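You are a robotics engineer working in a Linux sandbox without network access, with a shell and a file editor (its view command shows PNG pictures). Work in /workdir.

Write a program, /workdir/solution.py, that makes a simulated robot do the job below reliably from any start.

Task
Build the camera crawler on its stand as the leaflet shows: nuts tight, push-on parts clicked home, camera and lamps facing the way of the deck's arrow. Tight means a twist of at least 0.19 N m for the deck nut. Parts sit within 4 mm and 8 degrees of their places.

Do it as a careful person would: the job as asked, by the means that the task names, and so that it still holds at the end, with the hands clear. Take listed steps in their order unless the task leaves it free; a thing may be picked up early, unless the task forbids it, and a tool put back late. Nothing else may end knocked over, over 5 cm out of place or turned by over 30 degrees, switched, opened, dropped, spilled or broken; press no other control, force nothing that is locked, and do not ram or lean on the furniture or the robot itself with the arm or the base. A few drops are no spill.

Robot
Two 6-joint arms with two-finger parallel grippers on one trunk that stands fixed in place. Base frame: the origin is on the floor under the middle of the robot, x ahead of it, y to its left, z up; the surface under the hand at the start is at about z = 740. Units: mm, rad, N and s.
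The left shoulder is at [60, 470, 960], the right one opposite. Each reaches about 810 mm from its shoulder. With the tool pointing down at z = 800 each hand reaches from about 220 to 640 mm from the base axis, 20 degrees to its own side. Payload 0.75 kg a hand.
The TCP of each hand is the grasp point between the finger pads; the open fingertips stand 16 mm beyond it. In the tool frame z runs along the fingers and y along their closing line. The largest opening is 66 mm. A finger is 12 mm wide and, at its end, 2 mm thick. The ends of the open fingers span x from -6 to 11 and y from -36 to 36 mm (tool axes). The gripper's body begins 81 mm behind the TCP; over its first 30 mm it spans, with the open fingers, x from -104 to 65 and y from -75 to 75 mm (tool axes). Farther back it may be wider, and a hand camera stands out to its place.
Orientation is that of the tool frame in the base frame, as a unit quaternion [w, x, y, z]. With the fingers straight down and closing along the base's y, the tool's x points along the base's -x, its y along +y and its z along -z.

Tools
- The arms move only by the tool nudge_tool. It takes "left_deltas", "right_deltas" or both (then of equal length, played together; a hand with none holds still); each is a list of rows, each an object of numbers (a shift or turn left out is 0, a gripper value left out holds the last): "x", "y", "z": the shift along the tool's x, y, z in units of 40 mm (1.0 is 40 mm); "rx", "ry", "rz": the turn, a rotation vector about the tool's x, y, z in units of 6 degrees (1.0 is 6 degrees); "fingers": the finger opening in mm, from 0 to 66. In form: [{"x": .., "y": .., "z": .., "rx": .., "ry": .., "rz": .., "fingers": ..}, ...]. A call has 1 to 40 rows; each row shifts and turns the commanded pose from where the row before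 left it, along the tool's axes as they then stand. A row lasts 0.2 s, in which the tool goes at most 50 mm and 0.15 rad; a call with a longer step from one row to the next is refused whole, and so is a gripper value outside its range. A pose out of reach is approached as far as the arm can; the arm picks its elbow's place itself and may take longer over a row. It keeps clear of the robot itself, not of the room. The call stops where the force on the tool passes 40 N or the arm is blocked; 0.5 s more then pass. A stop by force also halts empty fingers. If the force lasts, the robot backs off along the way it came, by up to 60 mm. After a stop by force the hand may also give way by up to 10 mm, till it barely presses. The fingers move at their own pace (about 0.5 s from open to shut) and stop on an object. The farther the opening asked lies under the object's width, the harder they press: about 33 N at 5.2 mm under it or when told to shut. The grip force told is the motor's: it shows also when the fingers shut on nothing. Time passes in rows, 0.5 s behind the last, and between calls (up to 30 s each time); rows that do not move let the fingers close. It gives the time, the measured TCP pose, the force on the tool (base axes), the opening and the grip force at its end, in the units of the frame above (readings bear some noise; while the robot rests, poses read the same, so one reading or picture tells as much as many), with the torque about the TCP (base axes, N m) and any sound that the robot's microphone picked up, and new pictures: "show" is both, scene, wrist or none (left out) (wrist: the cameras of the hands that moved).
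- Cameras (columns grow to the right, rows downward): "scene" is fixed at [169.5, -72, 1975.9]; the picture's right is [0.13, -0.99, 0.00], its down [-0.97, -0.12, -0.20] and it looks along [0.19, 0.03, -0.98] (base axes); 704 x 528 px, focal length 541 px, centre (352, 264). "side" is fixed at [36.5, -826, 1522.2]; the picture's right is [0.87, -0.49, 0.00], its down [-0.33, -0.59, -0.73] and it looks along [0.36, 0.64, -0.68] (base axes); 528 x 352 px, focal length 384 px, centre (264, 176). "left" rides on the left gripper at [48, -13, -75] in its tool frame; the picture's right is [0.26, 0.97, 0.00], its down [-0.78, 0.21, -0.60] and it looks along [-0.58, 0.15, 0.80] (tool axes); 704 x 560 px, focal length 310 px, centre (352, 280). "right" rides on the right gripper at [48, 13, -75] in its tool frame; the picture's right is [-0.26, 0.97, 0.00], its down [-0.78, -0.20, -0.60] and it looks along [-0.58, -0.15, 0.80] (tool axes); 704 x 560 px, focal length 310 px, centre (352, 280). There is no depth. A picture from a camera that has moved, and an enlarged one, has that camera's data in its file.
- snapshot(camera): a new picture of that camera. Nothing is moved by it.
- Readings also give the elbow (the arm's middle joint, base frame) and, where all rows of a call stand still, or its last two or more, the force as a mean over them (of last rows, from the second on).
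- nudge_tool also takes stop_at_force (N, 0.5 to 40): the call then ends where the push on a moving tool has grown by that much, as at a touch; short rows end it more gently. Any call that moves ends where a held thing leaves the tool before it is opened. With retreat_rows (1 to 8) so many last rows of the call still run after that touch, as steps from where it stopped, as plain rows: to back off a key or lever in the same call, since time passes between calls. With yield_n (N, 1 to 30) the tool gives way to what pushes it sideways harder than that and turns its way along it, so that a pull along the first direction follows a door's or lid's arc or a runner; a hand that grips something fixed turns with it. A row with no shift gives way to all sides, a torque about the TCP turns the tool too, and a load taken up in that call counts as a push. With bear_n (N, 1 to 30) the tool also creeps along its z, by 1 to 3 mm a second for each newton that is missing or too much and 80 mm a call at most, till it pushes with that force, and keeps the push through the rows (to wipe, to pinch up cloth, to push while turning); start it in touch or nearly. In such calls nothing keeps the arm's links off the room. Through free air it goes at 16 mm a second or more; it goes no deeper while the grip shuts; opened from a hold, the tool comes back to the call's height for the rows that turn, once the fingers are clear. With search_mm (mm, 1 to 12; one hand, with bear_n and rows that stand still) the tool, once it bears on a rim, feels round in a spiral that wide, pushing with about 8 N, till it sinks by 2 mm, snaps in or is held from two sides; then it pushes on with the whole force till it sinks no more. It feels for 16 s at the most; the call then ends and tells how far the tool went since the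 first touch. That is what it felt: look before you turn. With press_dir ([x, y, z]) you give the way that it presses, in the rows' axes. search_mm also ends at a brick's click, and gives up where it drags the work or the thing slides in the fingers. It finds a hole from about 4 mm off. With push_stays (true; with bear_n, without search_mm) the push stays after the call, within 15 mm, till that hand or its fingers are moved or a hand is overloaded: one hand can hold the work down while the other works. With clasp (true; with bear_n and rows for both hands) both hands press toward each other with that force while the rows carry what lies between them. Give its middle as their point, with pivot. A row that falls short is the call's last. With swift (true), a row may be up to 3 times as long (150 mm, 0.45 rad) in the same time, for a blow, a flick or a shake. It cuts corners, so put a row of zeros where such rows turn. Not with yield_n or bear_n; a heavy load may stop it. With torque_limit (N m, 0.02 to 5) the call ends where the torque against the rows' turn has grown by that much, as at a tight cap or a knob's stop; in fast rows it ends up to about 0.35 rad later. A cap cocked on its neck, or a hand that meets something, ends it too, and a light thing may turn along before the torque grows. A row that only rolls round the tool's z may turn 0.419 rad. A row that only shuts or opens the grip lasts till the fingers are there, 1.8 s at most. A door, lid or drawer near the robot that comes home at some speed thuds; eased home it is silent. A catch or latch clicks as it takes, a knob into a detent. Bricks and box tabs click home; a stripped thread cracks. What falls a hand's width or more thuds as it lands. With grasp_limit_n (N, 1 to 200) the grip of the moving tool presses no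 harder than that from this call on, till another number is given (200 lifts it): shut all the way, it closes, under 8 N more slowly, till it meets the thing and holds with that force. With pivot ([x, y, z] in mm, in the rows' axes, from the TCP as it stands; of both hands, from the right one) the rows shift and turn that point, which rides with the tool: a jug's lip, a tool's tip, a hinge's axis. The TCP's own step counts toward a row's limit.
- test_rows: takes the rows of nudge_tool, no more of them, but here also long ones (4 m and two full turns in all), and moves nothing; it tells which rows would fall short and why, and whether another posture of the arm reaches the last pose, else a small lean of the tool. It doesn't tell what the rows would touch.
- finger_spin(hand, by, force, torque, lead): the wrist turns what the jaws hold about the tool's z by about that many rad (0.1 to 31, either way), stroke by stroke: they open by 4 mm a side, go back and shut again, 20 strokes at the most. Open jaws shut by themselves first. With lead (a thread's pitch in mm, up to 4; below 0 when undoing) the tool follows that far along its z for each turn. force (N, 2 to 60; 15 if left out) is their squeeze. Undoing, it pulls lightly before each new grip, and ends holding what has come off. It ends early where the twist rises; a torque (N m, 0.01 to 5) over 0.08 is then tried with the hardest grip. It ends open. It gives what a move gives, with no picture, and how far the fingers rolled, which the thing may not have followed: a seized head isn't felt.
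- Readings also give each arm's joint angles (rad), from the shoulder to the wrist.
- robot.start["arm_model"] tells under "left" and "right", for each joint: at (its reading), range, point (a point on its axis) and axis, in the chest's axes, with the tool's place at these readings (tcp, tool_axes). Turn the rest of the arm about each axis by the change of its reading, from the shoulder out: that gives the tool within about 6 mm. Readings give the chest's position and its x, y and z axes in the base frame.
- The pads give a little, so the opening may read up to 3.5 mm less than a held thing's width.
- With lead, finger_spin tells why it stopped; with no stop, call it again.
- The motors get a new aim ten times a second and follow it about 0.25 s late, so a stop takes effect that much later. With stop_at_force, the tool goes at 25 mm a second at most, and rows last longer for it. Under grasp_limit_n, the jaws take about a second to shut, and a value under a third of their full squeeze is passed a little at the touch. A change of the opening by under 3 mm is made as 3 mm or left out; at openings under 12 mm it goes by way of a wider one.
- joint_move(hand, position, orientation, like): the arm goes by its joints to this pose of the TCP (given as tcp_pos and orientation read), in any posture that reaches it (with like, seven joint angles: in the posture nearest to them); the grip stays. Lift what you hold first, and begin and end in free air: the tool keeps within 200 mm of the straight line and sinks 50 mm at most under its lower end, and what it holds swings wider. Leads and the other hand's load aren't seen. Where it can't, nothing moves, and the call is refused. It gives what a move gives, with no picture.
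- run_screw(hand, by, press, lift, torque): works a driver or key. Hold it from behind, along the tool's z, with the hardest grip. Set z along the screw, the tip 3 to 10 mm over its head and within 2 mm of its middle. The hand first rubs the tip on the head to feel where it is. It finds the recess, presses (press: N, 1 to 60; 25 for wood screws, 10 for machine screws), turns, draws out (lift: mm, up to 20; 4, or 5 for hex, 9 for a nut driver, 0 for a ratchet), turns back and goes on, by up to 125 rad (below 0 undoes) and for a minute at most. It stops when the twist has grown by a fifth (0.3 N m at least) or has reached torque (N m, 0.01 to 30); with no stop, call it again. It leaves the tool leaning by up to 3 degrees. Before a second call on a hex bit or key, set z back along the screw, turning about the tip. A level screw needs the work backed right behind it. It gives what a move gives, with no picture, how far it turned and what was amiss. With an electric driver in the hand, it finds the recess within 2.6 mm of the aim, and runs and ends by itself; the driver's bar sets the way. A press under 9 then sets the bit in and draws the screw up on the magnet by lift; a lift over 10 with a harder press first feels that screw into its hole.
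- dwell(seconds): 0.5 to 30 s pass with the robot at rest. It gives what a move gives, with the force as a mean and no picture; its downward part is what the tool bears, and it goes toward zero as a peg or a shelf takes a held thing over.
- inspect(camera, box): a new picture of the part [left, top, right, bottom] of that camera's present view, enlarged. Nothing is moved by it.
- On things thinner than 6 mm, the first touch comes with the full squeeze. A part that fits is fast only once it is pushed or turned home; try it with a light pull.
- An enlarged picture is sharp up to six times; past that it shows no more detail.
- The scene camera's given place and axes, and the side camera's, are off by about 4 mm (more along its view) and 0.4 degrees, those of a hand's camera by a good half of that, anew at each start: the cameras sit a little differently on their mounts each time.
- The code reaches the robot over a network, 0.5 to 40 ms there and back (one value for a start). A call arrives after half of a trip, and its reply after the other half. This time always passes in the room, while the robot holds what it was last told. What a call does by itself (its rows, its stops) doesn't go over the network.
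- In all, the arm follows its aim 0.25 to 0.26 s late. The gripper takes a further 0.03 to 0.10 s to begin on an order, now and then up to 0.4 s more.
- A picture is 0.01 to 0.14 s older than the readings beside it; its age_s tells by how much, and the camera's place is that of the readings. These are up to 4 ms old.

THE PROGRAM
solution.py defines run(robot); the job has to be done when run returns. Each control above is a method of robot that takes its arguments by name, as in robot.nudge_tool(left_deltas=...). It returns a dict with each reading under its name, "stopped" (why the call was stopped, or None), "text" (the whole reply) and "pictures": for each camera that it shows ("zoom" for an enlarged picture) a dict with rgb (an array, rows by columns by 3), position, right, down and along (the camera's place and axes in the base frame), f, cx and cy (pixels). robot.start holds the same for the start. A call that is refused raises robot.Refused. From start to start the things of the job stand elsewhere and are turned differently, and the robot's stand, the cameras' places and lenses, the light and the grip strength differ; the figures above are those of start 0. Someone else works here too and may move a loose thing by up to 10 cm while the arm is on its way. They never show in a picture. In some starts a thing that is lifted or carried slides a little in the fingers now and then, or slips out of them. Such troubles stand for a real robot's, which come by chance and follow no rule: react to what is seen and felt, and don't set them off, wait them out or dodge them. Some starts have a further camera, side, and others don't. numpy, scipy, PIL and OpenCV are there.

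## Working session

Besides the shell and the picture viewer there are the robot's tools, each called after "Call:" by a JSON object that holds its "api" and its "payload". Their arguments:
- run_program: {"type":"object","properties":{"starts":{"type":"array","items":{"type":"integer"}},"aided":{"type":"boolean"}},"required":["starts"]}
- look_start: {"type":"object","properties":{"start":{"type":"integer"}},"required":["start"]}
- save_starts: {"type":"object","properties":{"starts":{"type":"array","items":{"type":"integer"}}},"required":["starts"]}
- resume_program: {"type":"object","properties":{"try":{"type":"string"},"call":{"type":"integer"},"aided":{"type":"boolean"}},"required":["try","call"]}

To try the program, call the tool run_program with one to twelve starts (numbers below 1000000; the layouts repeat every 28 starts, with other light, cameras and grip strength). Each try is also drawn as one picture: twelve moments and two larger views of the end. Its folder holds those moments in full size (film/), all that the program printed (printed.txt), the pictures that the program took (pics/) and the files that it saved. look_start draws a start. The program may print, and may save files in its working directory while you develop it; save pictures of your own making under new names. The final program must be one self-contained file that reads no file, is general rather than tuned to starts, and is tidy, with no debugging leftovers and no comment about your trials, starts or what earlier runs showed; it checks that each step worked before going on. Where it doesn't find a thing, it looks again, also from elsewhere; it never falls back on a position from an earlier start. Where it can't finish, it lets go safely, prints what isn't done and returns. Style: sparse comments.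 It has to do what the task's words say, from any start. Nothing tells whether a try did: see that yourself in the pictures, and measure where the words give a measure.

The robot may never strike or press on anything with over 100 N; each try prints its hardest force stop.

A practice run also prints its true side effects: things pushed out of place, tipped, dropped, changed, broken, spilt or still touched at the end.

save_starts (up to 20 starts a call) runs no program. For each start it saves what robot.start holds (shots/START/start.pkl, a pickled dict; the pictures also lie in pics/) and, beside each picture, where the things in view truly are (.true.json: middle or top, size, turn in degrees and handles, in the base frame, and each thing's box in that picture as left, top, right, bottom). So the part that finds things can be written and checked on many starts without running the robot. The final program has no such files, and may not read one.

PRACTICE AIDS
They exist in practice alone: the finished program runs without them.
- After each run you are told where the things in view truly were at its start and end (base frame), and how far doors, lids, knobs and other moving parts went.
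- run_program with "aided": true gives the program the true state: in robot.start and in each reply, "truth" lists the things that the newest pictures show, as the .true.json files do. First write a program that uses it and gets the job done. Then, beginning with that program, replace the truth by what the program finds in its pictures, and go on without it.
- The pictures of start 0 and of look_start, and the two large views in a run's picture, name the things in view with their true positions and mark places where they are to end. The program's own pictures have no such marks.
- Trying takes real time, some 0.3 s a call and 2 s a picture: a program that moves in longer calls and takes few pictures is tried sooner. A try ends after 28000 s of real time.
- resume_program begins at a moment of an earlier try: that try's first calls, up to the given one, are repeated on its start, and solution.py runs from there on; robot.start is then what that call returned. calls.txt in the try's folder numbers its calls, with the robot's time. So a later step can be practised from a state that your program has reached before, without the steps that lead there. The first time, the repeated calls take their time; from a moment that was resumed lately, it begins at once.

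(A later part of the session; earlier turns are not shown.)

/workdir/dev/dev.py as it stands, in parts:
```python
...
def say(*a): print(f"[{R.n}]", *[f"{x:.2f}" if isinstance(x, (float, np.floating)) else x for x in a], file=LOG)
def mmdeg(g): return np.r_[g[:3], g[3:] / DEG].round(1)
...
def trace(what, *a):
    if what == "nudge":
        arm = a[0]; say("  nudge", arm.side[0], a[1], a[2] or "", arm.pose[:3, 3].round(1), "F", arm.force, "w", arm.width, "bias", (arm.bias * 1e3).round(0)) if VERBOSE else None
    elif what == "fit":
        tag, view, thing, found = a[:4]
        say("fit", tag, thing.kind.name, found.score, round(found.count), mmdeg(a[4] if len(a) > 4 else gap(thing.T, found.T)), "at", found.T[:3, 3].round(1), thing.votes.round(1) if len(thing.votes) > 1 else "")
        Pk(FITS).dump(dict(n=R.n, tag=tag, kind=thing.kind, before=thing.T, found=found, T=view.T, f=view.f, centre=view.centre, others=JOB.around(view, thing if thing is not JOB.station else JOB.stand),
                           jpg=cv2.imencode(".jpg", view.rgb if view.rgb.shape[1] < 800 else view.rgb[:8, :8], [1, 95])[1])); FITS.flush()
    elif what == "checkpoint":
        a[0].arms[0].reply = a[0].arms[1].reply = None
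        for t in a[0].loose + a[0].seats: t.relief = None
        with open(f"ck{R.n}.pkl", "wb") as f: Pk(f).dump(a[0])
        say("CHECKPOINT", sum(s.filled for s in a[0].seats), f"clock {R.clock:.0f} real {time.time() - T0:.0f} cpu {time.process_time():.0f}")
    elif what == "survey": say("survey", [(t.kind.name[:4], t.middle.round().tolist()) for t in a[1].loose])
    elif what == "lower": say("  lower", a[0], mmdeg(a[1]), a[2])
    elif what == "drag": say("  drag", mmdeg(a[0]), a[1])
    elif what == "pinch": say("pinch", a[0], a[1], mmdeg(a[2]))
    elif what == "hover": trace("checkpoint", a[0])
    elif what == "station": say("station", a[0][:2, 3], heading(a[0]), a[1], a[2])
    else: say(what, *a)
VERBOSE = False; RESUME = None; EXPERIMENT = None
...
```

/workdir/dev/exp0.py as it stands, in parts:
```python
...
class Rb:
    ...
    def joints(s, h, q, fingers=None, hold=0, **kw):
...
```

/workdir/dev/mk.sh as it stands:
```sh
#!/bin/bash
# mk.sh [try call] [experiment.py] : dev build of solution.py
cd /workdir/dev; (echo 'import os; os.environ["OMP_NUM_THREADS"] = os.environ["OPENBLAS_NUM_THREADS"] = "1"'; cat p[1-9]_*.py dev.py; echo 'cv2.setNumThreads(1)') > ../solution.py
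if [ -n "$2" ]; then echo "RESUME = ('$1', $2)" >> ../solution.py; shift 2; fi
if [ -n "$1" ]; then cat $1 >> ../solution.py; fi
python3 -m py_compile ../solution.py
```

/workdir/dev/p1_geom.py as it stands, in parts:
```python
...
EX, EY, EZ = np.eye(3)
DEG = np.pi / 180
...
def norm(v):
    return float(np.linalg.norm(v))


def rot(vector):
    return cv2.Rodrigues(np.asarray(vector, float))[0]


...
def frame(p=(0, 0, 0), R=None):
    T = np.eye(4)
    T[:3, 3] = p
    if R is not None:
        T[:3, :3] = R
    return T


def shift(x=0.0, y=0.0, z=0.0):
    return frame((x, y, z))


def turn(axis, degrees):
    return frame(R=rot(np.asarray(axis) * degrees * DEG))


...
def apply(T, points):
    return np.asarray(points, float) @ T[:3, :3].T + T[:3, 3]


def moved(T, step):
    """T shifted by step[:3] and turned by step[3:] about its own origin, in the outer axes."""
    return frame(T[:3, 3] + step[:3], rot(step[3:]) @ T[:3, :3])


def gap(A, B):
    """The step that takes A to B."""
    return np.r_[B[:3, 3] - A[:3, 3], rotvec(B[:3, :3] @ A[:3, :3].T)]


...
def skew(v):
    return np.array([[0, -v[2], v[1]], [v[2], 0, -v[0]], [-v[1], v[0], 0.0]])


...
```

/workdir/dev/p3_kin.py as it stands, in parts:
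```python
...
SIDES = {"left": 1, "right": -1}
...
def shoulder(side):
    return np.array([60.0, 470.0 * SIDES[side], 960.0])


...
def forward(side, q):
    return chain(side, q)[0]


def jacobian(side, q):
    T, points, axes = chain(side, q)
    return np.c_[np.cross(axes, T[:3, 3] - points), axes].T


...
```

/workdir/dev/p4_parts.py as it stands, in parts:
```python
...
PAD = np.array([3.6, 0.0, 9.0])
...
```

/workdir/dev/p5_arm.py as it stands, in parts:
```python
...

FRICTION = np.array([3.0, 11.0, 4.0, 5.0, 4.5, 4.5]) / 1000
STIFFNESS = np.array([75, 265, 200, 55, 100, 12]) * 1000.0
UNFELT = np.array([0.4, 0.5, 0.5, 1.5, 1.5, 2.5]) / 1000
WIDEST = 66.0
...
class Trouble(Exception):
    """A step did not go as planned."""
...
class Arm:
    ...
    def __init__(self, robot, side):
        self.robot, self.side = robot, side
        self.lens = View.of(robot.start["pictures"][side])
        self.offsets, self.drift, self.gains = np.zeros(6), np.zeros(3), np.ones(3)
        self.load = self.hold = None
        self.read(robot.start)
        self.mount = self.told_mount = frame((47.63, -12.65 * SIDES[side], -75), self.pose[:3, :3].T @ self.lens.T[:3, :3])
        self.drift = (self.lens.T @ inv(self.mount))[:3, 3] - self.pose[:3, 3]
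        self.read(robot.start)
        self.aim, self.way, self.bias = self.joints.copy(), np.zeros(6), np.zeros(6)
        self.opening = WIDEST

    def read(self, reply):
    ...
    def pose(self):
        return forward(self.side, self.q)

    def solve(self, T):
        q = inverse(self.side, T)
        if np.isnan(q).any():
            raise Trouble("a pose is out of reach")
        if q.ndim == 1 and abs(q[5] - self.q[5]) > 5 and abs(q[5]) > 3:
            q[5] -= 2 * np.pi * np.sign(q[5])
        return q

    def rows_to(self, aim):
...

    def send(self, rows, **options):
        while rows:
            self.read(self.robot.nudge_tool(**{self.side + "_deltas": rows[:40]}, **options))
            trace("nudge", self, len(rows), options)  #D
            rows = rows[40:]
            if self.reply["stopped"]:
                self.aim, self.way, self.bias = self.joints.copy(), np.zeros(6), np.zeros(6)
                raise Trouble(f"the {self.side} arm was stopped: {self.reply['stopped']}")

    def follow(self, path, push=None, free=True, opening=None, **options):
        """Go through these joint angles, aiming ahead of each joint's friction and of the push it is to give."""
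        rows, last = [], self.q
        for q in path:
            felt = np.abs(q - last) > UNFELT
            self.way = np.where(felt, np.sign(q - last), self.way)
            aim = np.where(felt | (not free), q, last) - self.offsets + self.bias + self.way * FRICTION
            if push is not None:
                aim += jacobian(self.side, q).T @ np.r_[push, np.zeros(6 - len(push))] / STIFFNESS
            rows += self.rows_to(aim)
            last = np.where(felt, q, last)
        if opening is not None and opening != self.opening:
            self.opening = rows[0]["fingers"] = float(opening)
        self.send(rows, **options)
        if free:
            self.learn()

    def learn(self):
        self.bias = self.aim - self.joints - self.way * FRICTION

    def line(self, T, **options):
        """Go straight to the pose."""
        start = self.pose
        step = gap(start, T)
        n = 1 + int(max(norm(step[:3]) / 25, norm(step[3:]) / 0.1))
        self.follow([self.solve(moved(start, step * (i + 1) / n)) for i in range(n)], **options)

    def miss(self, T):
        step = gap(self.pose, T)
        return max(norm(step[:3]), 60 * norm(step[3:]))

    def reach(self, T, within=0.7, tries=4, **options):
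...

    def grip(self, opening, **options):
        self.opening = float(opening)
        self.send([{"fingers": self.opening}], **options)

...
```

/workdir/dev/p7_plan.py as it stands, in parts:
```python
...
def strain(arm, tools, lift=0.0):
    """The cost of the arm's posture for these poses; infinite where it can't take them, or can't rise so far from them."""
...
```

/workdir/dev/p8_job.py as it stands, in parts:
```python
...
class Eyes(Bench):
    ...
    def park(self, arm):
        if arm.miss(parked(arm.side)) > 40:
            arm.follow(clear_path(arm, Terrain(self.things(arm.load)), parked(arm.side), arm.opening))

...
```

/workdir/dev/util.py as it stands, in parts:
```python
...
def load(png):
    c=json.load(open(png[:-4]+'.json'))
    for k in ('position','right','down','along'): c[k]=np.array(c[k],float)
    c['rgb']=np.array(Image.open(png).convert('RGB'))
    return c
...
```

```bash
cd /workdir/dev; cat > t25.py <<'E'
import pickle, numpy as np
np.set_printoptions(precision=1, suppress=True, linewidth=220)
for s in (12,):
    d = pickle.load(open(f"/workdir/runs/019_start{s}/id.pkl", "rb"))
    last=None
    for side, n, aims, j, clock, rep, F in d[:56]:
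        print(side[0], n, f"{clock:.1f}", "aim-j", (aims[-1]-j)*1e3, "dj", (j-last)*1e3 if last is not None else "", "daim", (aims[-1]-la)*1e3 if last is not None else "")
        last=j; la=aims[-1]
E
python3 t25.py
```

```text
r 12 8.6 aim-j [ -4.9   4.5 -16.9   7.2   5.3   3.8] dj  daim 
r 1 9.3 aim-j [ -5.2   1.8 -11.9   7.2   3.1   3.5] dj [ 0.3  2.7 -4.9  0.   2.2  0.3] daim [0. 0. 0. 0. 0. 0.]
r 1 10.1 aim-j [ -4.7   2.4 -13.    5.7   5.    4.3] dj [-0.6 -0.6  1.1  1.4 -1.9 -0.8] daim [0. 0. 0. 0. 0. 0.]
r 1 10.8 aim-j [ -4.6   1.9 -11.8   5.7   4.2   4.4] dj [-0.   0.5 -1.3  0.   0.7 -0. ] daim [0. 0. 0. 0. 0. 0.]
r 1 11.5 aim-j [ -4.6   1.3 -10.7   5.7   3.7   2.2] dj [-0.   0.6 -1.1  0.   0.5  2.1] daim [0. 0. 0. 0. 0. 0.]
r 20 16.1 aim-j [ -4.    1.6 -10.5   5.7   6.1   2.8] dj [-0.6 -0.3 -0.2 -0.  -2.4 -0.6] daim [0. 0. 0. 0. 0. 0.]
r 40 24.6 aim-j [-3.7 -1.2 -6.1  5.7  4.5  3.1] dj [-0.2  2.8 -4.4  0.   1.6 -0.3] daim [0. 0. 0. 0. 0. 0.]
r 1 25.3 aim-j [-3.5  0.1 14.6  7.8 -1.8 -3.5] dj [-34.5  45.9   1.4  48.3 -17.9 -24.7] daim [-34.3  47.2  22.2  50.4 -24.2 -31.3]
r 1 26.1 aim-j [-2.6 -0.1 13.5  4.9 -0.6 -1.9] dj [-0.9  0.2  1.1  2.9 -1.2 -1.6] daim [0. 0. 0. 0. 0. 0.]
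r 15 29.6 aim-j [-2.1  0.5  9.3  3.4  1.6 -2.8] dj [-0.6 -0.6  4.2  1.4 -2.2  1. ] daim [0. 0. 0. 0. 0. 0.]
r 2 30.5 aim-j [  2.3 -22.6 -10.9   3.    6.7   6.4] dj [ 26.6 -50.6   2.2 -42.6  21.7  28.1] daim [ 30.9 -73.7 -18.  -43.   26.8  37.3]
r 1 31.2 aim-j [  2.7 -22.  -11.    3.    6.2   6.7] dj [-0.4 -0.6  0.1 -0.   0.5 -0.4] daim [0. 0. 0. 0. 0. 0.]
r 1 32.0 aim-j [  7.1 -14.3   0.6   1.3  -6.    0.9] dj [  1.9   1.7  -4.  -20.1  -0.4   7.6] daim [  6.3   9.3   7.6 -21.8 -12.6   1.7]
r 1 32.7 aim-j [  7.1 -12.7  -1.6   1.4   0.3   0.8] dj [ 0.  -1.6  2.2 -0.  -6.3  0.1] daim [0. 0. 0. 0. 0. 0.]
r 1 33.4 aim-j [ 7.  -1.4 -5.2  4.   1.3  3.5] dj [ 2.   0.  -0.4 -0.   0.4  2. ] daim [ 2.  11.4 -4.   2.6  1.4  4.7]
r 1 34.2 aim-j [ 6.7 -1.7 -4.4  4.   0.7  3.2] dj [ 0.4  0.3 -0.9  0.   0.6  0.4] daim [0. 0. 0. 0. 0. 0.]
r 15 37.7 aim-j [ 5.3 -2.2 -3.5  5.4  1.7  1.5] dj [ 1.4  0.5 -0.9 -1.5 -1.   1.7] daim [0. 0. 0. 0. 0. 0.]
r 1 38.4 aim-j [ -0.7 -18.3  -0.6   7.9   1.5  -5. ] dj [ -0.1  -0.   -0.4  18.7  13.  -17.5] daim [ -6.1 -16.2   2.6  21.2  12.8 -23.9]
r 1 39.1 aim-j [  0.1 -18.3  -0.3   5.    1.2  -3.7] dj [-0.8 -0.  -0.3  2.9  0.3 -1.3] daim [0. 0. 0. 0. 0. 0.]
r 2 40.1 aim-j [ 6.5  2.6 10.4  6.9  0.3  5. ] dj [  2.1 110.8  12.8  36.9  10.   46.9] daim [  8.5 131.7  23.5  38.8   9.1  55.5]
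r 1 40.8 aim-j [6.3 2.  9.4 5.4 0.6 5.2] dj [ 0.2  0.6  1.1  1.5 -0.3 -0.2] daim [0. 0. 0. 0. 0. 0.]
r 3 41.9 aim-j [ -7.9 -20.5 -14.2   3.8   1.2  -6.8] dj [  -1.  -116.5  -16.3  -51.4  -14.8  -23. ] daim [ -15.2 -139.   -39.9  -52.9  -14.2  -35. ]
r 1 42.7 aim-j [ -5.2 -18.8 -11.5   2.4  -1.8  -3.8] dj [-2.7 -1.7 -2.7  1.4  2.9 -3. ] daim [0. 0. 0. 0. 0. 0.]
r 15 46.2 aim-j [ -4.6 -17.7  -8.9   2.4  -2.7  -3.2] dj [-0.6 -1.1 -2.7 -0.   1.  -0.6] daim [0. 0. 0. 0. 0. 0.]
r 1 46.9 aim-j [ 0.7  1.1  0.4  4.4 -5.  -6.1] dj [  0.1  32.4 -13.   17.3   6.  -13.1] daim [  5.4  51.1  -3.7  19.3   3.8 -16. ]
r 1 47.6 aim-j [ 0.5  0.3  1.2  4.4 -5.  -6.4] dj [ 0.2  0.8 -0.8  0.  -0.   0.2] daim [0. 0. 0. 0. 0. 0.]
r 1 48.4 aim-j [ 2.5 -2.  19.7 -1.1 -5.6  8.4] dj [ -0.4   3.3   2.4 -21.5   9.9   1.5] daim [  1.6   1.1  20.9 -27.1   9.3  16.2]
r 1 49.1 aim-j [ 2.7 -1.5 18.2 -1.1 -4.5  8.6] dj [-0.2 -0.5  1.6 -0.  -1.1 -0.2] daim [0. 0. 0. 0. 0. 0.]
r 1 49.8 aim-j [ -3.7 -24.3   8.4   6.1  -0.9  -5.6] dj [ -0.4  -4.3   8.7   8.6 -10.1   0.1] daim [ -6.8 -27.1  -1.   15.9  -6.4 -14.1]
r 1 50.5 aim-j [ -3.8 -23.9   8.3   6.1  -1.2  -5.7] dj [ 0.1 -0.4  0.1  0.   0.3  0.1] daim [0. 0. 0. 0. 0. 0.]
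r 15 54.1 aim-j [ -3.9 -19.6   1.3   4.7   3.   -5.6] dj [ 0.1 -4.2  7.   1.4 -4.2 -0.1] daim [0. 0. 0. 0. 0. 0.]
r 1 54.8 aim-j [  0.3   7.3   3.9   3.4   7.  -10.4] dj [  0.8  18.4   9.4 -11.9  25.9 -13.1] daim [  5.   45.3  12.  -13.2  29.9 -17.9]
r 1 55.5 aim-j [ 0.3  5.8  4.7  3.5  4.8 -8.2] dj [-0.   1.4 -0.7 -0.1  2.2 -2.2] daim [0. 0. 0. 0. 0. 0.]
r 1 56.5 aim-j [ -4.2 -14.2   1.4   7.3  -7.2   1.9] dj [ -0.8   0.5  -8.9  11.9 -31.2   9.3] daim [ -5.3 -19.5 -12.2  15.7 -43.3  19.4]
r 1 57.2 aim-j [ -4.4 -13.1   0.3   7.3  -1.6   1.7] dj [ 0.2 -1.   1.1  0.  -5.7  0.2] daim [0. 0. 0. 0. 0. 0.]
r 1 57.9 aim-j [  4.2 -23.4  -6.7   0.8   0.1  -1. ] dj [  0.5  -1.3 -12.2 -10.1   3.6   0.4] daim [  9.1 -11.5 -19.2 -16.6   5.2  -2.3]
r 1 58.6 aim-j [  4.1 -23.9  -4.1   0.8  -2.   -1.1] dj [ 0.1  0.5 -2.6  0.   2.1  0.1] daim [0. 0. 0. 0. 0. 0.]
r 15 62.2 aim-j [  3.9 -23.6  -0.6  -0.6  -4.4   1. ] dj [ 0.2 -0.3 -3.5  1.4  2.4 -2.1] daim [0. 0. 0. 0. 0. 0.]
r 1 62.9 aim-j [ -3.1 -25.7   0.8   9.   -2.7   0.3] dj [  0.3 -36.1  -0.9   7.3   7.3   0.9] daim [ -6.7 -38.2   0.4  16.9   9.1   0.1]
r 1 63.6 aim-j [ -2.6 -25.6   1.6   6.1  -3.6   1.3] dj [-0.5 -0.1 -0.8  2.9  0.9 -1. ] daim [0. 0. 0. 0. 0. 0.]
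r 9 66.0 aim-j [ 0.2 -9.8  3.5  1.5 -1.7 -1.5] dj [ -0.3  -1.4   9.4  -5.8 -10.8   6.7] daim [  2.5  14.3  11.3 -10.3  -8.8   4. ]
r 10 68.6 aim-j [-0.3 -8.9  1.9  3.  -2.4 -2.2] dj [ 0.5 -0.9  1.7 -1.4  0.7  0.7] daim [0. 0. 0. 0. 0. 0.]
r 9 70.9 aim-j [ 4.1 -5.   3.1  4.9 -2.5  2. ] dj [ 0.2  5.3 -2.5  1.4 -1.4 -4.1] daim [ 4.6  9.3 -1.2  3.3 -1.5  0.1]
r 10 73.4 aim-j [ 3.9 -5.   3.2  4.9 -2.5  1.7] dj [ 0.3  0.1 -0.1 -0.   0.   0.3] daim [0. 0. 0. 0. 0. 0.]
r 9 75.8 aim-j [-0.  -7.9  9.3  1.7 -3.5 -0.7] dj [ -0.6   7.4 -11.7  -1.4  11.4   3.6] daim [-4.4  4.5 -5.6 -4.6 10.4  1.2]
r 10 78.3 aim-j [-0.  -7.9  9.3  1.7 -3.5 -0.7] dj [0. 0. 0. 0. 0. 0.] daim [0. 0. 0. 0. 0. 0.]
r 9 80.6 aim-j [ 1.6 -9.  13.7  4.6 -4.5 -0. ] dj [ 1.1  6.7 -1.6  1.4 -3.7  0.9] daim [ 2.7  5.6  2.8  4.3 -4.6  1.5]
r 10 83.2 aim-j [ 1.2 -8.4 11.6  4.6 -3.  -0.5] dj [ 0.4 -0.6  2.1  0.  -1.5  0.4] daim [0. 0. 0. 0. 0. 0.]
r 9 85.5 aim-j [-1.9 -9.5  8.7  3.3 -5.  -3.8] dj [-0.3  4.6  2.2 -2.9 -3.9  0.3] daim [-3.3  3.5 -0.7 -4.1 -6.  -3. ]
r 10 88.0 aim-j [-1.8 -9.2  7.9  3.3 -4.5 -3.7] dj [-0.1 -0.2  0.8 -0.  -0.5 -0.1] daim [0. 0. 0. 0. 0. 0.]
r 9 90.5 aim-j [  3.2 -13.7   5.8   6.5  -4.5  -0.7] dj [  3.4 -17.6   5.1  -8.6   4.1   2.8] daim [  8.4 -22.1   3.   -5.4   4.    5.8]
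r 10 93.0 aim-j [  3.1 -14.    7.3   5.1  -7.1  -0.5] dj [ 0.2  0.2 -1.4  1.4  2.6 -0.1] daim [0. 0. 0. 0. 0. 0.]
r 9 95.3 aim-j [-2.3 -6.8  3.1  4.9 -3.6 -5. ] dj [-0.2 -1.2  4.4 14.4 -0.5  9.3] daim [-5.6  6.   0.3 14.2  3.   4.8]
r 10 97.8 aim-j [-2.2 -6.9  4.   4.9 -4.4 -4.9] dj [-0.1  0.1 -0.9 -0.   0.8 -0.1] daim [0. 0. 0. 0. 0. 0.]
r 9 100.2 aim-j [-0.5 -8.2  5.3  2.5 -9.3 -1.9] dj [ -0.3   1.7  -2.7  -1.5   2.4 -12. ] daim [ 1.3  0.4 -1.4 -3.9 -2.5 -9. ]
r 10 102.7 aim-j [-0.6 -6.6  2.9  2.5 -5.6 -2. ] dj [ 0.1 -1.6  2.5 -0.  -3.7  0.1] daim [0. 0. 0. 0. 0. 0.]
```

```bash
cd /workdir/dev; cat > t25.py <<'E'
import pickle, numpy as np,sys
np.set_printoptions(precision=1, suppress=True, linewidth=220)
for s in (int(sys.argv[1]),):
    d = pickle.load(open(f"/workdir/runs/019_start{s}/id.pkl", "rb"))
    last=None
    print(d[0][5], d[0][3])
    for side, n, aims, j, clock, rep, F in d[int(sys.argv[2]):int(sys.argv[3])]:
        r=np.delete(rep,2)*np.where([1,0,0,1,0,1],-1 if side=='left' else 1,1)
        print(side[0], f"{n:2d}", "aim-r", (aims[-1]-r)*1e3, "dr", (r-last)*1e3 if last is not None else "", "j-r", (j-r)*1e3)
        last=r; la=aims[-1]
E
python3 t25.py 12 0 56
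```

```text
[0.885, 0.688, 0.0, 1.075, -0.007, 1.388, 0.695] [ 0.9  0.7  1.1 -0.   1.4  0.7]
r 12 aim-r [ -6.5   4.6 -18.6   7.    4.7   3.1] dr  j-r [-1.6  0.1 -1.8 -0.2 -0.6 -0.6]
r  1 aim-r [ -6.5   3.6 -15.6   7.    4.7   3.1] dr [ 0.  1. -3.  0.  0.  0.] j-r [-1.3  1.8 -3.7 -0.2  1.6 -0.4]
r  1 aim-r [ -6.5   3.6 -15.6   7.    4.7   3.1] dr [0. 0. 0. 0. 0. 0.] j-r [-1.9  1.2 -2.6  1.3 -0.3 -1.2]
r  1 aim-r [ -6.5   1.6 -15.6   7.    4.7   3.1] dr [0. 2. 0. 0. 0. 0.] j-r [-1.9 -0.3 -3.9  1.3  0.4 -1.2]
r  1 aim-r [ -6.5   1.6 -13.6   7.    4.7   3.1] dr [ 0.  0. -2.  0.  0.  0.] j-r [-1.9  0.3 -3.   1.3  0.9  0.9]
r 20 aim-r [ -6.5   1.6 -11.6   7.    6.7   2.1] dr [ 0.  0. -2.  0. -2.  1.] j-r [-2.6  0.  -1.1  1.3  0.6 -0.7]
r 40 aim-r [-4.5 -0.4 -8.6  7.   6.7  2.1] dr [-2.  2. -3.  0.  0.  0.] j-r [-0.8  0.8 -2.5  1.3  2.1 -1. ]
r  1 aim-r [-3.8  1.8 10.5  6.4  1.4 -3.2] dr [-35.  45.   3.  51. -19. -26.] j-r [-0.3  1.7 -4.1 -1.4  3.2  0.3]
r  1 aim-r [-3.8  1.8  8.5  5.4  1.4 -3.2] dr [0. 0. 2. 1. 0. 0.] j-r [-1.2  1.9 -5.   0.5  2.1 -1.3]
r 15 aim-r [-3.8 -0.2  6.5  5.4  1.4 -3.2] dr [0. 2. 2. 0. 0. 0.] j-r [-1.8 -0.7 -2.8  1.9 -0.1 -0.3]
r  2 aim-r [  2.1 -22.9 -12.4   2.3   7.3   8.1] dr [ 25. -51.   1. -40.  21.  26.] j-r [-0.2 -0.3 -1.5 -0.7  0.5  1.7]
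r  1 aim-r [  1.1 -22.9 -11.4   4.3   6.3   8.1] dr [ 1.  0. -1. -2.  1.  0.] j-r [-1.6 -0.9 -0.5  1.3  0.1  1.4]
r  1 aim-r [  7.4 -13.6  -3.9  -0.5  -3.4   2.9] dr [  0.   0.   0. -17.  -3.   7.] j-r [ 0.3  0.8 -4.5 -1.8  2.6  2. ]
r  1 aim-r [  5.4 -13.6  -3.9   1.5   0.6   2.9] dr [ 2.  0.  0. -2. -4.  0.] j-r [-1.6 -0.9 -2.2  0.2  0.4  2. ]
r  1 aim-r [ 5.4 -2.2 -7.9  4.1  2.   3.6] dr [2. 0. 0. 0. 0. 4.] j-r [-1.6 -0.8 -2.6  0.2  0.7  0. ]
r  1 aim-r [ 5.4 -2.2 -7.9  4.1  2.   3.6] dr [0. 0. 0. 0. 0. 0.] j-r [-1.3 -0.5 -3.5  0.2  1.3  0.4]
r 15 aim-r [ 5.4 -2.2 -5.9  4.1  2.   3.6] dr [ 0.  0. -2.  0.  0.  0.] j-r [ 0.1 -0.  -2.4 -1.3  0.3  2.1]
r  1 aim-r [ -0.7 -18.4  -3.3   6.3   1.8  -6.4] dr [  0.   0.   0.  19.  13. -14.] j-r [ 0.1 -0.1 -2.7 -1.6  0.3 -1.4]
r  1 aim-r [ -0.7 -18.4  -3.3   6.3   1.8  -6.4] dr [0. 0. 0. 0. 0. 0.] j-r [-0.7 -0.1 -3.   1.3  0.6 -2.7]
r  2 aim-r [ 5.8  1.3 10.2  6.1  0.9  4.2] dr [  2. 112.  10.  39.  10.  45.] j-r [-0.7 -1.3 -0.3 -0.8  0.6 -0.8]
r  1 aim-r [ 4.8  1.3 10.2  4.1  0.9  4.2] dr [1. 0. 0. 2. 0. 0.] j-r [-1.5 -0.6  0.8 -1.3  0.3 -1. ]
r  3 aim-r [ -9.4 -20.6 -15.7   4.2   0.7  -8.8] dr [  -1. -117.  -14.  -53.  -14.  -22.] j-r [-1.5 -0.1 -1.5  0.4 -0.5 -2.1]
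r  1 aim-r [ -5.4 -17.6 -15.7   2.2   2.7  -2.8] dr [-4. -3.  0.  2. -2. -6.] j-r [-0.2  1.2 -4.2 -0.2  4.4  1. ]
r 15 aim-r [ -5.4 -15.6 -14.7   2.2   2.7  -2.8] dr [ 0. -2. -1.  0.  0.  0.] j-r [-0.8  2.  -5.9 -0.2  5.4  0.3]
r  1 aim-r [ 0.1  0.5 -0.5  4.5 -4.5 -4.8] dr [  0.  35. -18.  17.  11. -14.] j-r [-0.7 -0.6 -0.8  0.1  0.4  1.3]
r  1 aim-r [ 0.1 -1.5 -0.5  4.5 -4.5 -4.8] dr [0. 2. 0. 0. 0. 0.] j-r [-0.4 -1.8 -1.7  0.1  0.4  1.5]
r  1 aim-r [ 1.7 -0.5 13.5 -2.6 -0.3  7.4] dr [  0.   0.   7. -20.   5.   4.] j-r [-0.8  1.5 -6.3 -1.4  5.3 -1. ]
r  1 aim-r [ 1.7 -0.5 13.5 -0.6 -0.3  7.4] dr [ 0.  0.  0. -2.  0.  0.] j-r [-1.   1.  -4.7  0.6  4.2 -1.2]
r  1 aim-r [ -5.1 -23.6   3.4   6.3   2.3  -6.8] dr [ 0. -4.  9.  9. -9.  0.] j-r [-1.4  0.7 -5.   0.2  3.2 -1.2]
r  1 aim-r [ -5.1 -23.6   3.4   5.3   2.3  -6.8] dr [0. 0. 0. 1. 0. 0.] j-r [-1.3  0.3 -4.9 -0.8  3.5 -1. ]
r 15 aim-r [ -5.1 -21.6   1.4   5.3   2.3  -6.8] dr [ 0. -2.  2.  0.  0.  0.] j-r [-1.2 -1.9  0.1  0.6 -0.7 -1.2]
r  1 aim-r [ -0.1   7.7   1.4   2.1   9.2 -10.6] dr [  0.  16.  12. -10.  23. -14.] j-r [-0.4  0.4 -2.5 -1.3  2.2 -0.3]
r  1 aim-r [-0.1  5.7  1.4  2.1  7.2 -8.6] dr [ 0.  2.  0.  0.  2. -2.] j-r [-0.4 -0.1 -3.2 -1.5  2.4 -0.5]
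r  1 aim-r [ -5.4 -13.8  -1.8   7.8  -6.1   1.8] dr [  0.   0.  -9.  10. -30.   9.] j-r [-1.3  0.4 -3.2  0.5  1.2 -0.2]
r  1 aim-r [ -5.4 -13.8  -1.8   5.8  -1.1   1.8] dr [ 0.  0.  0.  2. -5.  0.] j-r [-1.  -0.6 -2.1 -1.5  0.5  0.1]
r  1 aim-r [  3.7 -25.3  -7.   -0.8   1.1  -0.5] dr [  0.   0. -14. -10.   3.   0.] j-r [-0.5 -1.9 -0.3 -1.6  1.   0.5]
r  1 aim-r [  3.7 -25.3  -5.   -0.8  -0.9  -0.5] dr [ 0.  0. -2.  0.  2.  0.] j-r [-0.5 -1.4 -0.9 -1.5  1.1  0.5]
r 15 aim-r [  3.7 -23.3  -4.   -0.8  -0.9  -0.5] dr [ 0. -2. -1.  0.  0.  0.] j-r [-0.3  0.3 -3.4 -0.1  3.6 -1.6]
r  1 aim-r [ -3.1 -24.5  -3.6   6.1  -0.8  -0.4] dr [  0. -37.   0.  10.   9.   0.] j-r [ 0.1  1.2 -4.3 -2.9  1.9 -0.7]
r  1 aim-r [ -3.1 -24.5  -3.6   6.1  -0.8  -0.4] dr [0. 0. 0. 0. 0. 0.] j-r [-0.5  1.1 -5.2  0.   2.8 -1.7]
r  9 aim-r [ -0.5 -10.2   0.7   2.8   1.4  -1.4] dr [  0.   0.   7.  -7. -11.   5.] j-r [-0.7 -0.3 -2.8  1.2  3.1  0.1]
r 10 aim-r [-0.5 -9.2  0.7  2.8 -4.6 -1.4] dr [ 0. -1.  0.  0.  6.  0.] j-r [-0.2 -0.3 -1.1 -0.2 -2.2  0.8]
r  9 aim-r [ 2.1 -4.9 -0.5  4.1 -0.1  0.7] dr [ 2.  5.  0.  2. -6. -2.] j-r [-2.1  0.1 -3.6 -0.7  2.3 -1.3]
r 10 aim-r [ 2.1 -4.9 -0.5  4.1 -0.1  0.7] dr [0. 0. 0. 0. 0. 0.] j-r [-1.8  0.1 -3.7 -0.7  2.4 -1. ]
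r  9 aim-r [-2.4 -7.4  6.9  3.5 -0.8 -2.1] dr [  0.   7. -13.  -4.  11.   4.] j-r [-2.4  0.5 -2.4  1.8  2.7 -1.4]
r 10 aim-r [-2.4 -7.4  6.9  3.5 -1.8 -2.1] dr [0. 0. 0. 0. 1. 0.] j-r [-2.4  0.5 -2.4  1.8  1.7 -1.4]
r  9 aim-r [ 0.3 -8.8  9.7  1.9 -3.4 -0.6] dr [ 0.  7.  0.  6. -3.  0.] j-r [-1.3  0.2 -4.  -2.7  1.1 -0.6]
r 10 aim-r [ 0.3 -8.8  9.7  1.9 -1.4 -0.6] dr [ 0.  0.  0.  0. -2.  0.] j-r [-0.9 -0.4 -1.9 -2.7  1.6 -0.1]
r  9 aim-r [-3.  -8.3  5.   3.7 -2.4 -3.6] dr [ 0.  3.  4. -6. -5.  0.] j-r [-1.1  1.2 -3.7  0.4  2.6  0.2]
r 10 aim-r [-3.  -8.3  5.   1.7 -2.4 -3.6] dr [0. 0. 0. 2. 0. 0.] j-r [-1.3  1.  -2.9 -1.6  2.1  0.1]
r  9 aim-r [  3.3 -13.4   3.    5.3  -3.3  -0.8] dr [  2. -17.   5.  -9.   5.   3.] j-r [ 0.1  0.4 -2.8 -1.2  1.2 -0.2]
r 10 aim-r [  2.3 -13.4   5.    3.3  -5.3  -0.8] dr [ 1.  0. -2.  2.  2.  0.] j-r [-0.7  0.6 -2.3 -1.8  1.8 -0.3]
r  9 aim-r [-3.2 -7.4  1.3  3.5 -2.3 -5. ] dr [ 0.  0.  4. 14.  0.  9.] j-r [-0.9 -0.6 -1.8 -1.4  1.3  0. ]
r 10 aim-r [-3.2 -7.4  1.3  3.5 -4.3 -5. ] dr [0. 0. 0. 0. 2. 0.] j-r [-1.1 -0.5 -2.7 -1.4  0.  -0.1]
r  9 aim-r [-1.9 -6.9 -0.1  1.6 -4.8 -4. ] dr [  0.   0.   0.  -2.  -2. -10.] j-r [-1.4  1.3 -5.5 -0.8  4.5 -2.1]
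r 10 aim-r [-1.9 -6.9 -0.1  1.6 -4.8 -4. ] dr [0. 0. 0. 0. 0. 0.] j-r [-1.3 -0.3 -3.  -0.9  0.8 -2. ]
```

```bash
cd /workdir/dev; cat > t25.py <<'E'
from lib import *
np.set_printoptions(precision=2, suppress=True, linewidth=220)
for s in (12,41,102):
  d = pickle.load(open(f"/workdir/runs/019_start{s}/id.pkl", "rb"))
  for sd in ('right','left'):
    G=[];D=[];last=None
    for side, n, aims, j, clock, rep, F in d:
        if side!=sd: continue
        r=np.delete(rep,2)*np.where([1,0,0,1,0,1],-1 if side=='left' else 1,1)
        G.append(gap(forward(side,r),forward(side,j))*[1,1,1,1e3,1e3,1e3])
        if last is not None and (r==last[0]).all(): D.append(gap(forward(side,last[1]),forward(side,j))*[1,1,1,1e3,1e3,1e3])
        last=r,j
    print(s,sd,'mean',np.mean(G,0),'sd',np.std(G,0)); print(np.array(D))
E
python3 t25.py
```

```text
12 right mean [ 0.74 -0.07  0.77  0.69 -1.   -0.63] sd [0.28 0.26 0.33 1.3  1.2  1.15]
[[ 0.1   0.1   0.    1.99  0.19  0.  ]
 [-0.1   0.2   0.1  -0.    0.    0.  ]
 [-0.1   0.1   0.1   1.8   2.18 -0.01]
 [-0.2   0.2   0.3   1.81  2.17  0.  ]
 [-0.1   0.1   0.   -0.    0.    0.  ]
 [ 0.1   0.2   0.1   2.17 -1.81  0.  ]]
12 left mean [ 0.01  0.72 -0.18 -1.14  0.23  0.75] sd [0.31 0.31 0.44 1.16 1.1  1.09]
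[[ 0.1 -0.1  0.1 -0.  -0.  -0. ]
 [ 0.1 -0.1  0.1 -0.   0.   0. ]
 [-0.4 -0.2 -0.1 -0.  -0.  -0. ]
 [ 0.1  0.1  0.1  0.   0.   0. ]
 [ 0.  -0.  -0.1 -0.  -0.  -0. ]]
41 right mean [-0.6  -1.24  0.58  0.07 -0.44 -0.8 ] sd [0.3  0.21 0.36 1.33 0.98 1.19]
[[ 0.1   0.1   0.1   0.19 -1.99  0.01]
 [ 0.1   0.    0.   -0.    0.    0.  ]
 [-0.1   0.1  -0.   -1.83 -2.16  1.98]
 [-0.1   0.1  -0.2   0.13  0.08  1.99]
 [ 0.3   0.3   0.3   2.18 -1.81 -0.  ]
 [ 0.   -0.    0.3   0.   -0.    0.  ]
 [-0.    0.1   0.2  -0.   -0.   -0.  ]
 [-0.2  -0.2  -0.2  -4.16  1.64  0.  ]]
41 left mean [ 1.36 -0.25 -0.66 -0.79  0.57  0.54] sd [0.33 0.27 0.41 1.26 0.96 1.17]
[[-0.5  -0.3  -0.1  -2.16 -0.58 -3.24]
 [-0.   -0.1   0.5  -1.39  0.77 -1.98]
 [ 0.1  -0.1   0.2  -0.62 -2.65  1.96]
 [-0.    0.    0.4   0.59 -0.08 -1.33]
 [ 0.    0.    0.    0.    0.    0.  ]]
102 right mean [ 0.45  1.09  0.47  0.31 -0.72 -0.93] sd [0.31 0.28 0.39 1.1  1.09 1.33]
[[-0.    0.1  -0.4  -0.    0.   -0.  ]
 [ 0.1   0.1  -0.    1.99  0.19 -0.  ]
 [ 0.1  -0.2  -0.8  -0.16  1.99  0.01]
 [ 0.    0.1   0.   -0.   -0.   -0.  ]
 [ 0.3  -0.2   0.5   1.99  0.17 -0.02]]
102 left mean [-1.23  0.4  -0.5  -0.97  0.76  0.5 ] sd [0.31 0.26 0.43 1.01 0.99 1.02]
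[[ 0.1  -0.1   0.   -0.   -0.    0.  ]
 [ 0.    0.    0.    0.    0.    0.  ]
 [ 0.1  -0.1   0.2   1.32 -1.37  0.6 ]
 [ 0.   -0.1   0.1  -0.   -0.    0.  ]
 [ 0.2  -0.1   0.5  -0.06 -2.71  0.62]
 [ 0.1  -0.    0.3  -0.05 -0.59 -1.39]
 [-0.    0.1   0.   -0.   -0.   -0.  ]]
```

```bash
cd /workdir/dev; cat > t25.py <<'E'
from lib import *
np.set_printoptions(precision=1, suppress=True, linewidth=220)
for s in (12,41,102):
  d = pickle.load(open(f"/workdir/runs/019_start{s}/id.pkl", "rb"))
  for sd in ('right','left'):
    D=[(n,a,np.delete(rep,2)*np.where([1,0,0,1,0,1],-1 if side=='left' else 1,1),c,j) for side,n,a,j,c,rep,F in d if side==sd]
    res=[]
    for k in range(6):
        def f(x):
            c,w,tau=x[0]/1e3,x[1]/1e3,np.exp(x[2]); e=[]
            for p,(n,a,r,t,j) in zip(D,D[1:]):
                q=p[2][k]
                for aim in a[:,k]: q=np.clip(q,aim-c-w,aim-c+w)
                q+= (aim-c-q)*(1-np.exp(-(t-p[3])/tau))
                e.append((q-r[k])*1e3)
            return np.array(e)
        best=min((least_squares(f,[np.mean([a[-1][k]-r[k] for n,a,r,t,j in D])*1e3,w0,3],loss='soft_l1') for w0 in (3,7,13)),key=lambda r:r.cost)
        res.append((*best.x[:2],np.exp(min(best.x[2],6)),best.fun.std()))
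    res=np.array(res).T
    print(s,sd[0],'centre',res[0],'half',res[1],'tau',res[2].round(),'rms',res[3], 'q',D[0][2])
E
python3 t25.py
```

```text
12 r centre [-0.8 -9.3 -2.2  3.1  0.1 -1.1] half [ 7.2 15.2 13.3  3.5  4.   5.6] tau [ 45.  33.  25. 403. 360. 297.] rms [1.1 1.6 3.6 1.2 2.8 1.6] q [ 0.9  0.7  1.1 -0.   1.4  0.7]
12 l centre [-0.2 -3.2 -2.2  2.7 -1.2 -1.5] half [ 5.  17.3 12.7  4.   5.5  7.8] tau [ 30.  35.  23. 403. 231. 113.] rms [1.3 2.9 3.  2.5 2.8 2.7] q [-0.9  0.5  1.4 -0.   0.6  0.7]
41 r centre [  0.6 -17.9  17.3   0.3 -10.8   0.8] half [ 4.8 15.4  7.7  3.7  1.8  5.9] tau [185.  52.  10. 403. 403. 403.] rms [1.1 1.8 2.2 1.5 2.6 1.7] q [ 0.9  0.7  1.  -0.   1.4  0.7]
41 l centre [ 2.7 -3.  -1.6 -2.  -6.4  4.8] half [ 6.6 13.4 10.3  3.5  3.4  3.7] tau [ 90.  52.   8. 403. 403. 403.] rms [1.3 1.8 2.1 3.3 2.5 2.9] q [-0.9  0.5  1.4  0.   0.6  0.7]
102 r centre [ 2.1 -3.9 -3.6 -2.5  1.7  2.8] half [ 7.5 15.4 10.1  3.   2.6  6.9] tau [ 43.  60.  30.  12. 403.  45.] rms [0.8 5.5 2.4 1.4 3.  1.6] q [0.9 0.7 1.1 0.  1.4 0.7]
102 l centre [ -1.6 -11.1   5.3 -13.5  -9.6   2.3] half [ 7.5 14.  10.5  6.1  6.3  5.9] tau [229.  76.  42. 403. 403. 403.] rms [1.1 1.9 2.3 2.9 3.  2.8] q [-0.9  0.5  1.4  0.   0.6  0.7]
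```

```bash
cd /workdir/dev; cat > t25.py <<'E'
from lib import *
np.set_printoptions(precision=0, suppress=True, linewidth=220,formatter={'float':lambda x:f"{x:5.0f}"})
for s,sd in ((41,'right'),(102,'right'),(12,'left')):
    d = pickle.load(open(f"/workdir/runs/019_start{s}/id.pkl", "rb"))
    D=[(n,a,np.delete(rep,2)*np.where([1,0,0,1,0,1],-1 if side=='left' else 1,1),c,j,F) for side,n,a,j,c,rep,F in d if side==sd]
    c=np.mean([a[-1]-r for n,a,r,t,j,F in D],0)
    print(s,sd,'   pre-move error (aim-r_old-c) | moved | post error | force')
    for p,(n,a,r,t,j,F) in zip(D,D[1:]):
        if len(a)==1 and abs(a[-1]-p[1][-1]).max()>0: print((a[-1]-p[2]-c)*1e3,(r-p[2])*1e3,(a[-1]-r-c)*1e3,F)
E
python3 t25.py
```

```text
41 right    pre-move error (aim-r_old-c) | moved | post error | force
[  -36    56    24    52   -28   -25] [  -34    40    22    49   -28   -19] [   -2    16     2     3    -0    -6] [   -3    -3     1]
[   29   -62   -15   -44    24    31] [   29   -45    -9   -41    26    24] [    0   -17    -6    -3    -2     7] [    1     1    -3]
[    7    -3     4   -25   -12     9] [    2     0     0   -22   -14     7] [    5    -3     4    -3     2     2] [    6     7     0]
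[    7     8     0    -0     3     6] [    2     0     2     0     4     2] [    5     8    -2    -0    -1     4] [   -3    -4    -0]
[   -1    -9     3    21    12   -22] [    0     0     0    17    10   -16] [   -1    -9     3     4     2    -6] [    3     3    -2]
[    7   124    26    43    11    50] [    3   115    14    39    16    49] [    4     9    12     4    -5     1] [   -3    -4     2]
[  -11  -130   -28   -49   -19   -34] [   -5  -110   -30   -47   -14   -28] [   -6   -20     2    -2    -5    -6] [    1     2    -4]
[    1    35    -1    17     3   -20] [    0    20     0    17     2   -15] [    1    15    -1     0     1    -5] [   -2    -3     2]
[    3    15    20   -27    10    13] [    0     7    10   -21    10    10] [    3     8    10    -6     0     3] [    4     3     2]
[   -4   -19     5    13    -6   -11] [    0    -1     0    10    -5    -3] [   -4   -18     5     3    -1    -8] [    7    10    -2]
[    1    31    17   -10    30   -21] [    0    18    12    -9    25   -13] [    1    13     5    -1     5    -8] [    1     1     3]
[   -4    -6    -9    14   -38    12] [    0    -2    -6     9   -30     7] [   -4    -4    -3     5    -8     5] [   -6    -6    -2]
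[    5   -16   -22   -11    -3     3] [    0     0   -14    -3    -5     0] [    5   -16    -8    -8     2     3] [   -0    -2    -3]
[   -2   -52    -5     9    10     3] [    0   -37    -4     6     8     0] [   -2   -15    -1     3     2     3] [    4     6    -2]
102 right    pre-move error (aim-r_old-c) | moved | post error | force
[  -35    53    18    51   -21   -28] [  -33    42    12    47   -23   -21] [   -2    11     6     4     2    -7] [   -0     0     2]
[   29   -66   -12   -42    27    31] [   21   -49    -5   -40    24    23] [    8   -17    -7    -2     3     8] [    3     4    -3]
[   13    -6     1   -21    -8     6] [    4     0     0   -16    -7     0] [    9    -6     1    -5    -1     6] [    3     3    -0]
[    9     5    -3    -1     0    11] [    1     0     0    -1     0     4] [    8     5    -3     0     0     7] [   -3    -5    -0]
[    0   -11     1    21    13   -19] [    0     0     2    20     7   -16] [    0   -11    -1     1     6    -3] [    9    12    -0]
[    9   121    23    38    15    53] [    2    79    12    39    11    49] [    7    42    11    -1     4     4] [   -2    -6    16]
[   -8   -97   -27   -54   -10   -34] [   -2   -81   -16   -51   -11   -28] [   -6   -16   -11    -3     1    -6] [    0     1    -4]
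[   -1    36   -14    19     6   -21] [    0    28   -11    18     8   -16] [   -1     8    -3     1    -2    -5] [   -9   -10    -1]
[    1     9    20   -27     7    11] [    0     1     6   -24     9    10] [    1     8    14    -3    -2     1] [    1     0     2]
[   -6   -19    13    14   -10   -13] [    0     0     3    12    -9    -3] [   -6   -19    10     2    -1   -10] [    7    10    -2]
[   -1    27    20   -11    29   -28] [    0    14     9    -6    30   -21] [   -1    13    11    -5    -1    -7] [    0     2     3]
[   -7    -7    -1    13   -46    12] [    0     0     0    10   -43     3] [   -7    -7    -1     3    -3     9] [    6     6    -2]
[    3   -19   -21   -14     5     7] [    0    -1   -18   -12    11     4] [    3   -18    -3    -2    -6     3] [    2     2    -5]
[   -4   -50    -0    15     7     3] [    0   -35     0     7     5     0] [   -4   -15    -0     8     2     3] [    5     6    -2]
12 left    pre-move error (aim-r_old-c) | moved | post error | force
[  -11   -94   -26   -20    51    11] [   -7   -81   -15   -21    49     9] [   -4   -13   -11     1     2     2] [   -1     0    -4]
[   16    68     6    29   -57   -14] [   12    52     5    26   -56    -3] [    4    16     1     3    -1   -11] [    1    -1     3]
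[   -8    31     6   -21     1    -6] [   -3    14     9   -22    -5    -2] [   -5    17    -3     1     6    -4] [    1    -0     4]
[    7    32    -9     7    12    23] [    3    17     0     0     4    27] [    4    15    -9     7     8    -4] [   -4     5     1]
[   -7     5     5    13     1   -14] [   -1     0     2    10     0    -9] [   -6     5     3     3     1    -5] [    2    -1     1]
[   -8    99    16   -19    15     5] [   -4    91     2   -15    15     3] [   -4     8    14    -4     0     2] [    0    -1     2]
[   14  -120     8    18   -17   -23] [   11  -109     5    13   -17   -12] [    3   -11     3     5    -0   -11] [    7   -10    -1]
[   -4     3   -14   -12    18    -1] [    0     0    -5   -10    19    -3] [   -4     3    -9    -2    -1     2] [   -4     5    -3]
[   -5    39     4     6   -13     6] [    0    28     0     2   -10     3] [   -5    11     4     4    -3     3] [   -2     2     2]
[  -10   -36    -9    -2    -7    -0] [   -5   -21    -3     0    -2     2] [   -5   -15    -6    -2    -5    -2] [    0     1    -5]
[  -12    -7    21    23    54    24] [  -11     0    16    21    45    19] [   -1    -7     5     2     9     5] [    5    -7    -0]
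[   14    13   -10   -19   -49   -15] [    7     0     0   -19   -49    -7] [    7    13   -10     0    -0    -8] [   -5     6     1]
[   -5    -7    -5     3    11   -15] [    0     0     0     7    10   -13] [   -5    -7    -5    -4     1    -2] [   -2     5    -3]
[    2    44   -13    -4     4     5] [    0    33    -9     0     4    -2] [    2    11    -4    -4    -0     7] [   -6     7    -1]
```

```bash
cd /workdir/dev
python3 - <<'E'
import re
s=open('p5_arm.py').read()
s=s.replace("FRICTION = np.array([3.0, 11.0, 4.0, 5.0, 4.5, 4.5]) / 1000","FRICTION = np.array([5.5, 13.5, 8.0, 3.2, 3.2, 5.0]) / 1000")
s=s.replace("UNFELT = np.array([0.4, 0.5, 0.5, 1.5, 1.5, 2.5]) / 1000","SLIP = np.array([1.5, 3.0, 3.5, 1.5, 1.8, 2.5]) / 1000\nJOINT_SETS = np.array(list(itertools.product((0, 1), repeat=6)))")
a=s.index("    def send(self"); b=s.index("    def grip(self")
s=s[:a]+'''    def send(self, rows, **options):
        while rows:
            self.read(self.robot.nudge_tool(**{self.side + "_deltas": rows[:40]}, **options))
            trace("nudge", self, len(rows), options)  #D
            rows = rows[40:]
            if self.reply["stopped"]:
                self.aim, self.bias = self.joints.copy(), np.zeros(6)
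                raise Trouble(f"the {self.side} arm was stopped: {self.reply['stopped']}")

    def follow(self, path, push=np.zeros(6), free=True, opening=None, **options):
        """Go through these joint angles, aiming ahead of each joint's friction and of the push it is to give; then ease off."""
        rows, last = [], self.q
        for q in path:
            way = np.sign(q - last) * (np.abs(q - last) > 1e-4)
            self.way = np.where(way != 0, way, self.way)
            ahead = self.bias + jacobian(self.side, q).T @ push / STIFFNESS
            rows += self.rows_to(q - self.offsets + ahead + way * FRICTION)
            last = q
        rows += [{}, {}] + self.rows_to(q - self.offsets + ahead)
        if opening is not None and opening != self.opening:
            self.opening = rows[0]["fingers"] = float(opening)
        self.send(rows, **options)
        self.lag = q - self.q
        if free:
            self.learn()

    def learn(self):
        self.bias, self.lag = self.bias + self.lag, np.zeros(6)

    def line(self, T, **options):
        """Go straight to the pose."""
        start = self.pose
        step = gap(start, T)
        n = 1 + int(max(norm(step[:3]) / 25, norm(step[3:]) / 0.1))
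        self.follow([self.solve(moved(start, step * (i + 1) / n)) for i in range(n)], **options)

    def miss(self, T):
        step = gap(self.pose, T)
        return max(norm(step[:3]), 60 * norm(step[3:]))

    def trim(self, T, tip=PAD, upward=0.3, **options):
        """Make a small move toward the pose with only those joints that are worth moving; tells whether any were.
        What counts is the place of the tip, a point in the tool's frame, and its height only by that share."""
        lever = np.eye(6)
        lever[:3, 3:] = -skew(self.pose[:3, :3] @ tip)
        weights = np.array([[1], [1], [upward], [50], [50], [50]]) * lever
        J, miss = weights @ jacobian(self.side, self.q), weights @ gap(self.pose, T)
        steps = np.linalg.pinv(J * JOINT_SETS[:, None], 1e-6) @ miss * JOINT_SETS
        slips = np.linalg.norm(J, axis=0) * SLIP * JOINT_SETS * np.where(steps * self.way > 0, 0.5, 1)
        step = steps[np.argmin(((steps @ J.T - miss) ** 2 + slips ** 2).sum(1))]
        if step.any():
            self.follow([self.q + step / 2, self.q + step], **options)
        return bool(step.any())

    def reach(self, T, within=0.7, tries=4, tip=PAD, upward=0.3):
        """Go straight to the pose and correct what is left."""
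        if self.miss(T) > 6:
            self.line(T)
        for _ in range(tries):
            off = (apply(T, tip) - apply(self.pose, tip)) * (1, 1, upward)
            trace("reach", off, gap(self.pose, T))  #D
            if max(norm(off), 40 * norm(gap(self.pose, T)[3:])) < within or not self.trim(T, tip, upward):
                break

'''+s[b:]
s=s.replace("self.aim, self.way, self.bias = self.joints.copy(), np.zeros(6), np.zeros(6)\n        self.opening","self.aim = self.joints.copy()\n        self.way, self.bias, self.lag = np.zeros((3, 6))\n        self.opening")
open('p5_arm.py','w').write(s)
s=open('dev.py').read()
s=s.replace('''    elif what == "lower":''','''    elif what == "reach": say("  reach", a[0], mmdeg(a[1])) if VERBOSE else None
    elif what == "lower":''')
open('dev.py','w').write(s)
E
cat > x.py <<'E'
def EXPERIMENT(job):
    rng = np.random.default_rng(1)
    job.park(job.arms[0]); job.park(job.arms[1])
    for arm in job.arms:
      for k in range(5):
        p = np.array((rng.uniform(330, 450), rng.uniform(-20, 150) * SIDES[arm.side], 950)); tilt = rng.uniform(0, 30)
        o = p - shoulder(arm.side)
        T = frame(p, rot(EZ * np.arctan2(o[1], o[0])) @ rot(EY * (np.pi - tilt * DEG))) @ turn(EZ, rng.uniform(-90, 90))
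        if not np.isfinite(strain(arm, T, 30)): continue
        arm.follow([arm.solve(shift(z=30) @ T)])
        def err(T): return np.r_[apply(T, PAD) - apply(arm.pose, PAD), gap(arm.pose, T)[3:] / DEG].round(1)
        say("travel", err(shift(z=30) @ T))
        arm.line(T); say("line", err(T))
        for i in range(4):
            if not arm.trim(T): break
            say("  trim", err(T))
        for h in (4, 8, 12, 16):
            arm.trim(shift(z=-h) @ T, upward=1); say("  down", err(shift(z=-h) @ T))
      job.park(arm)
E
./mk.sh x.py
```

```text
(no output)
```

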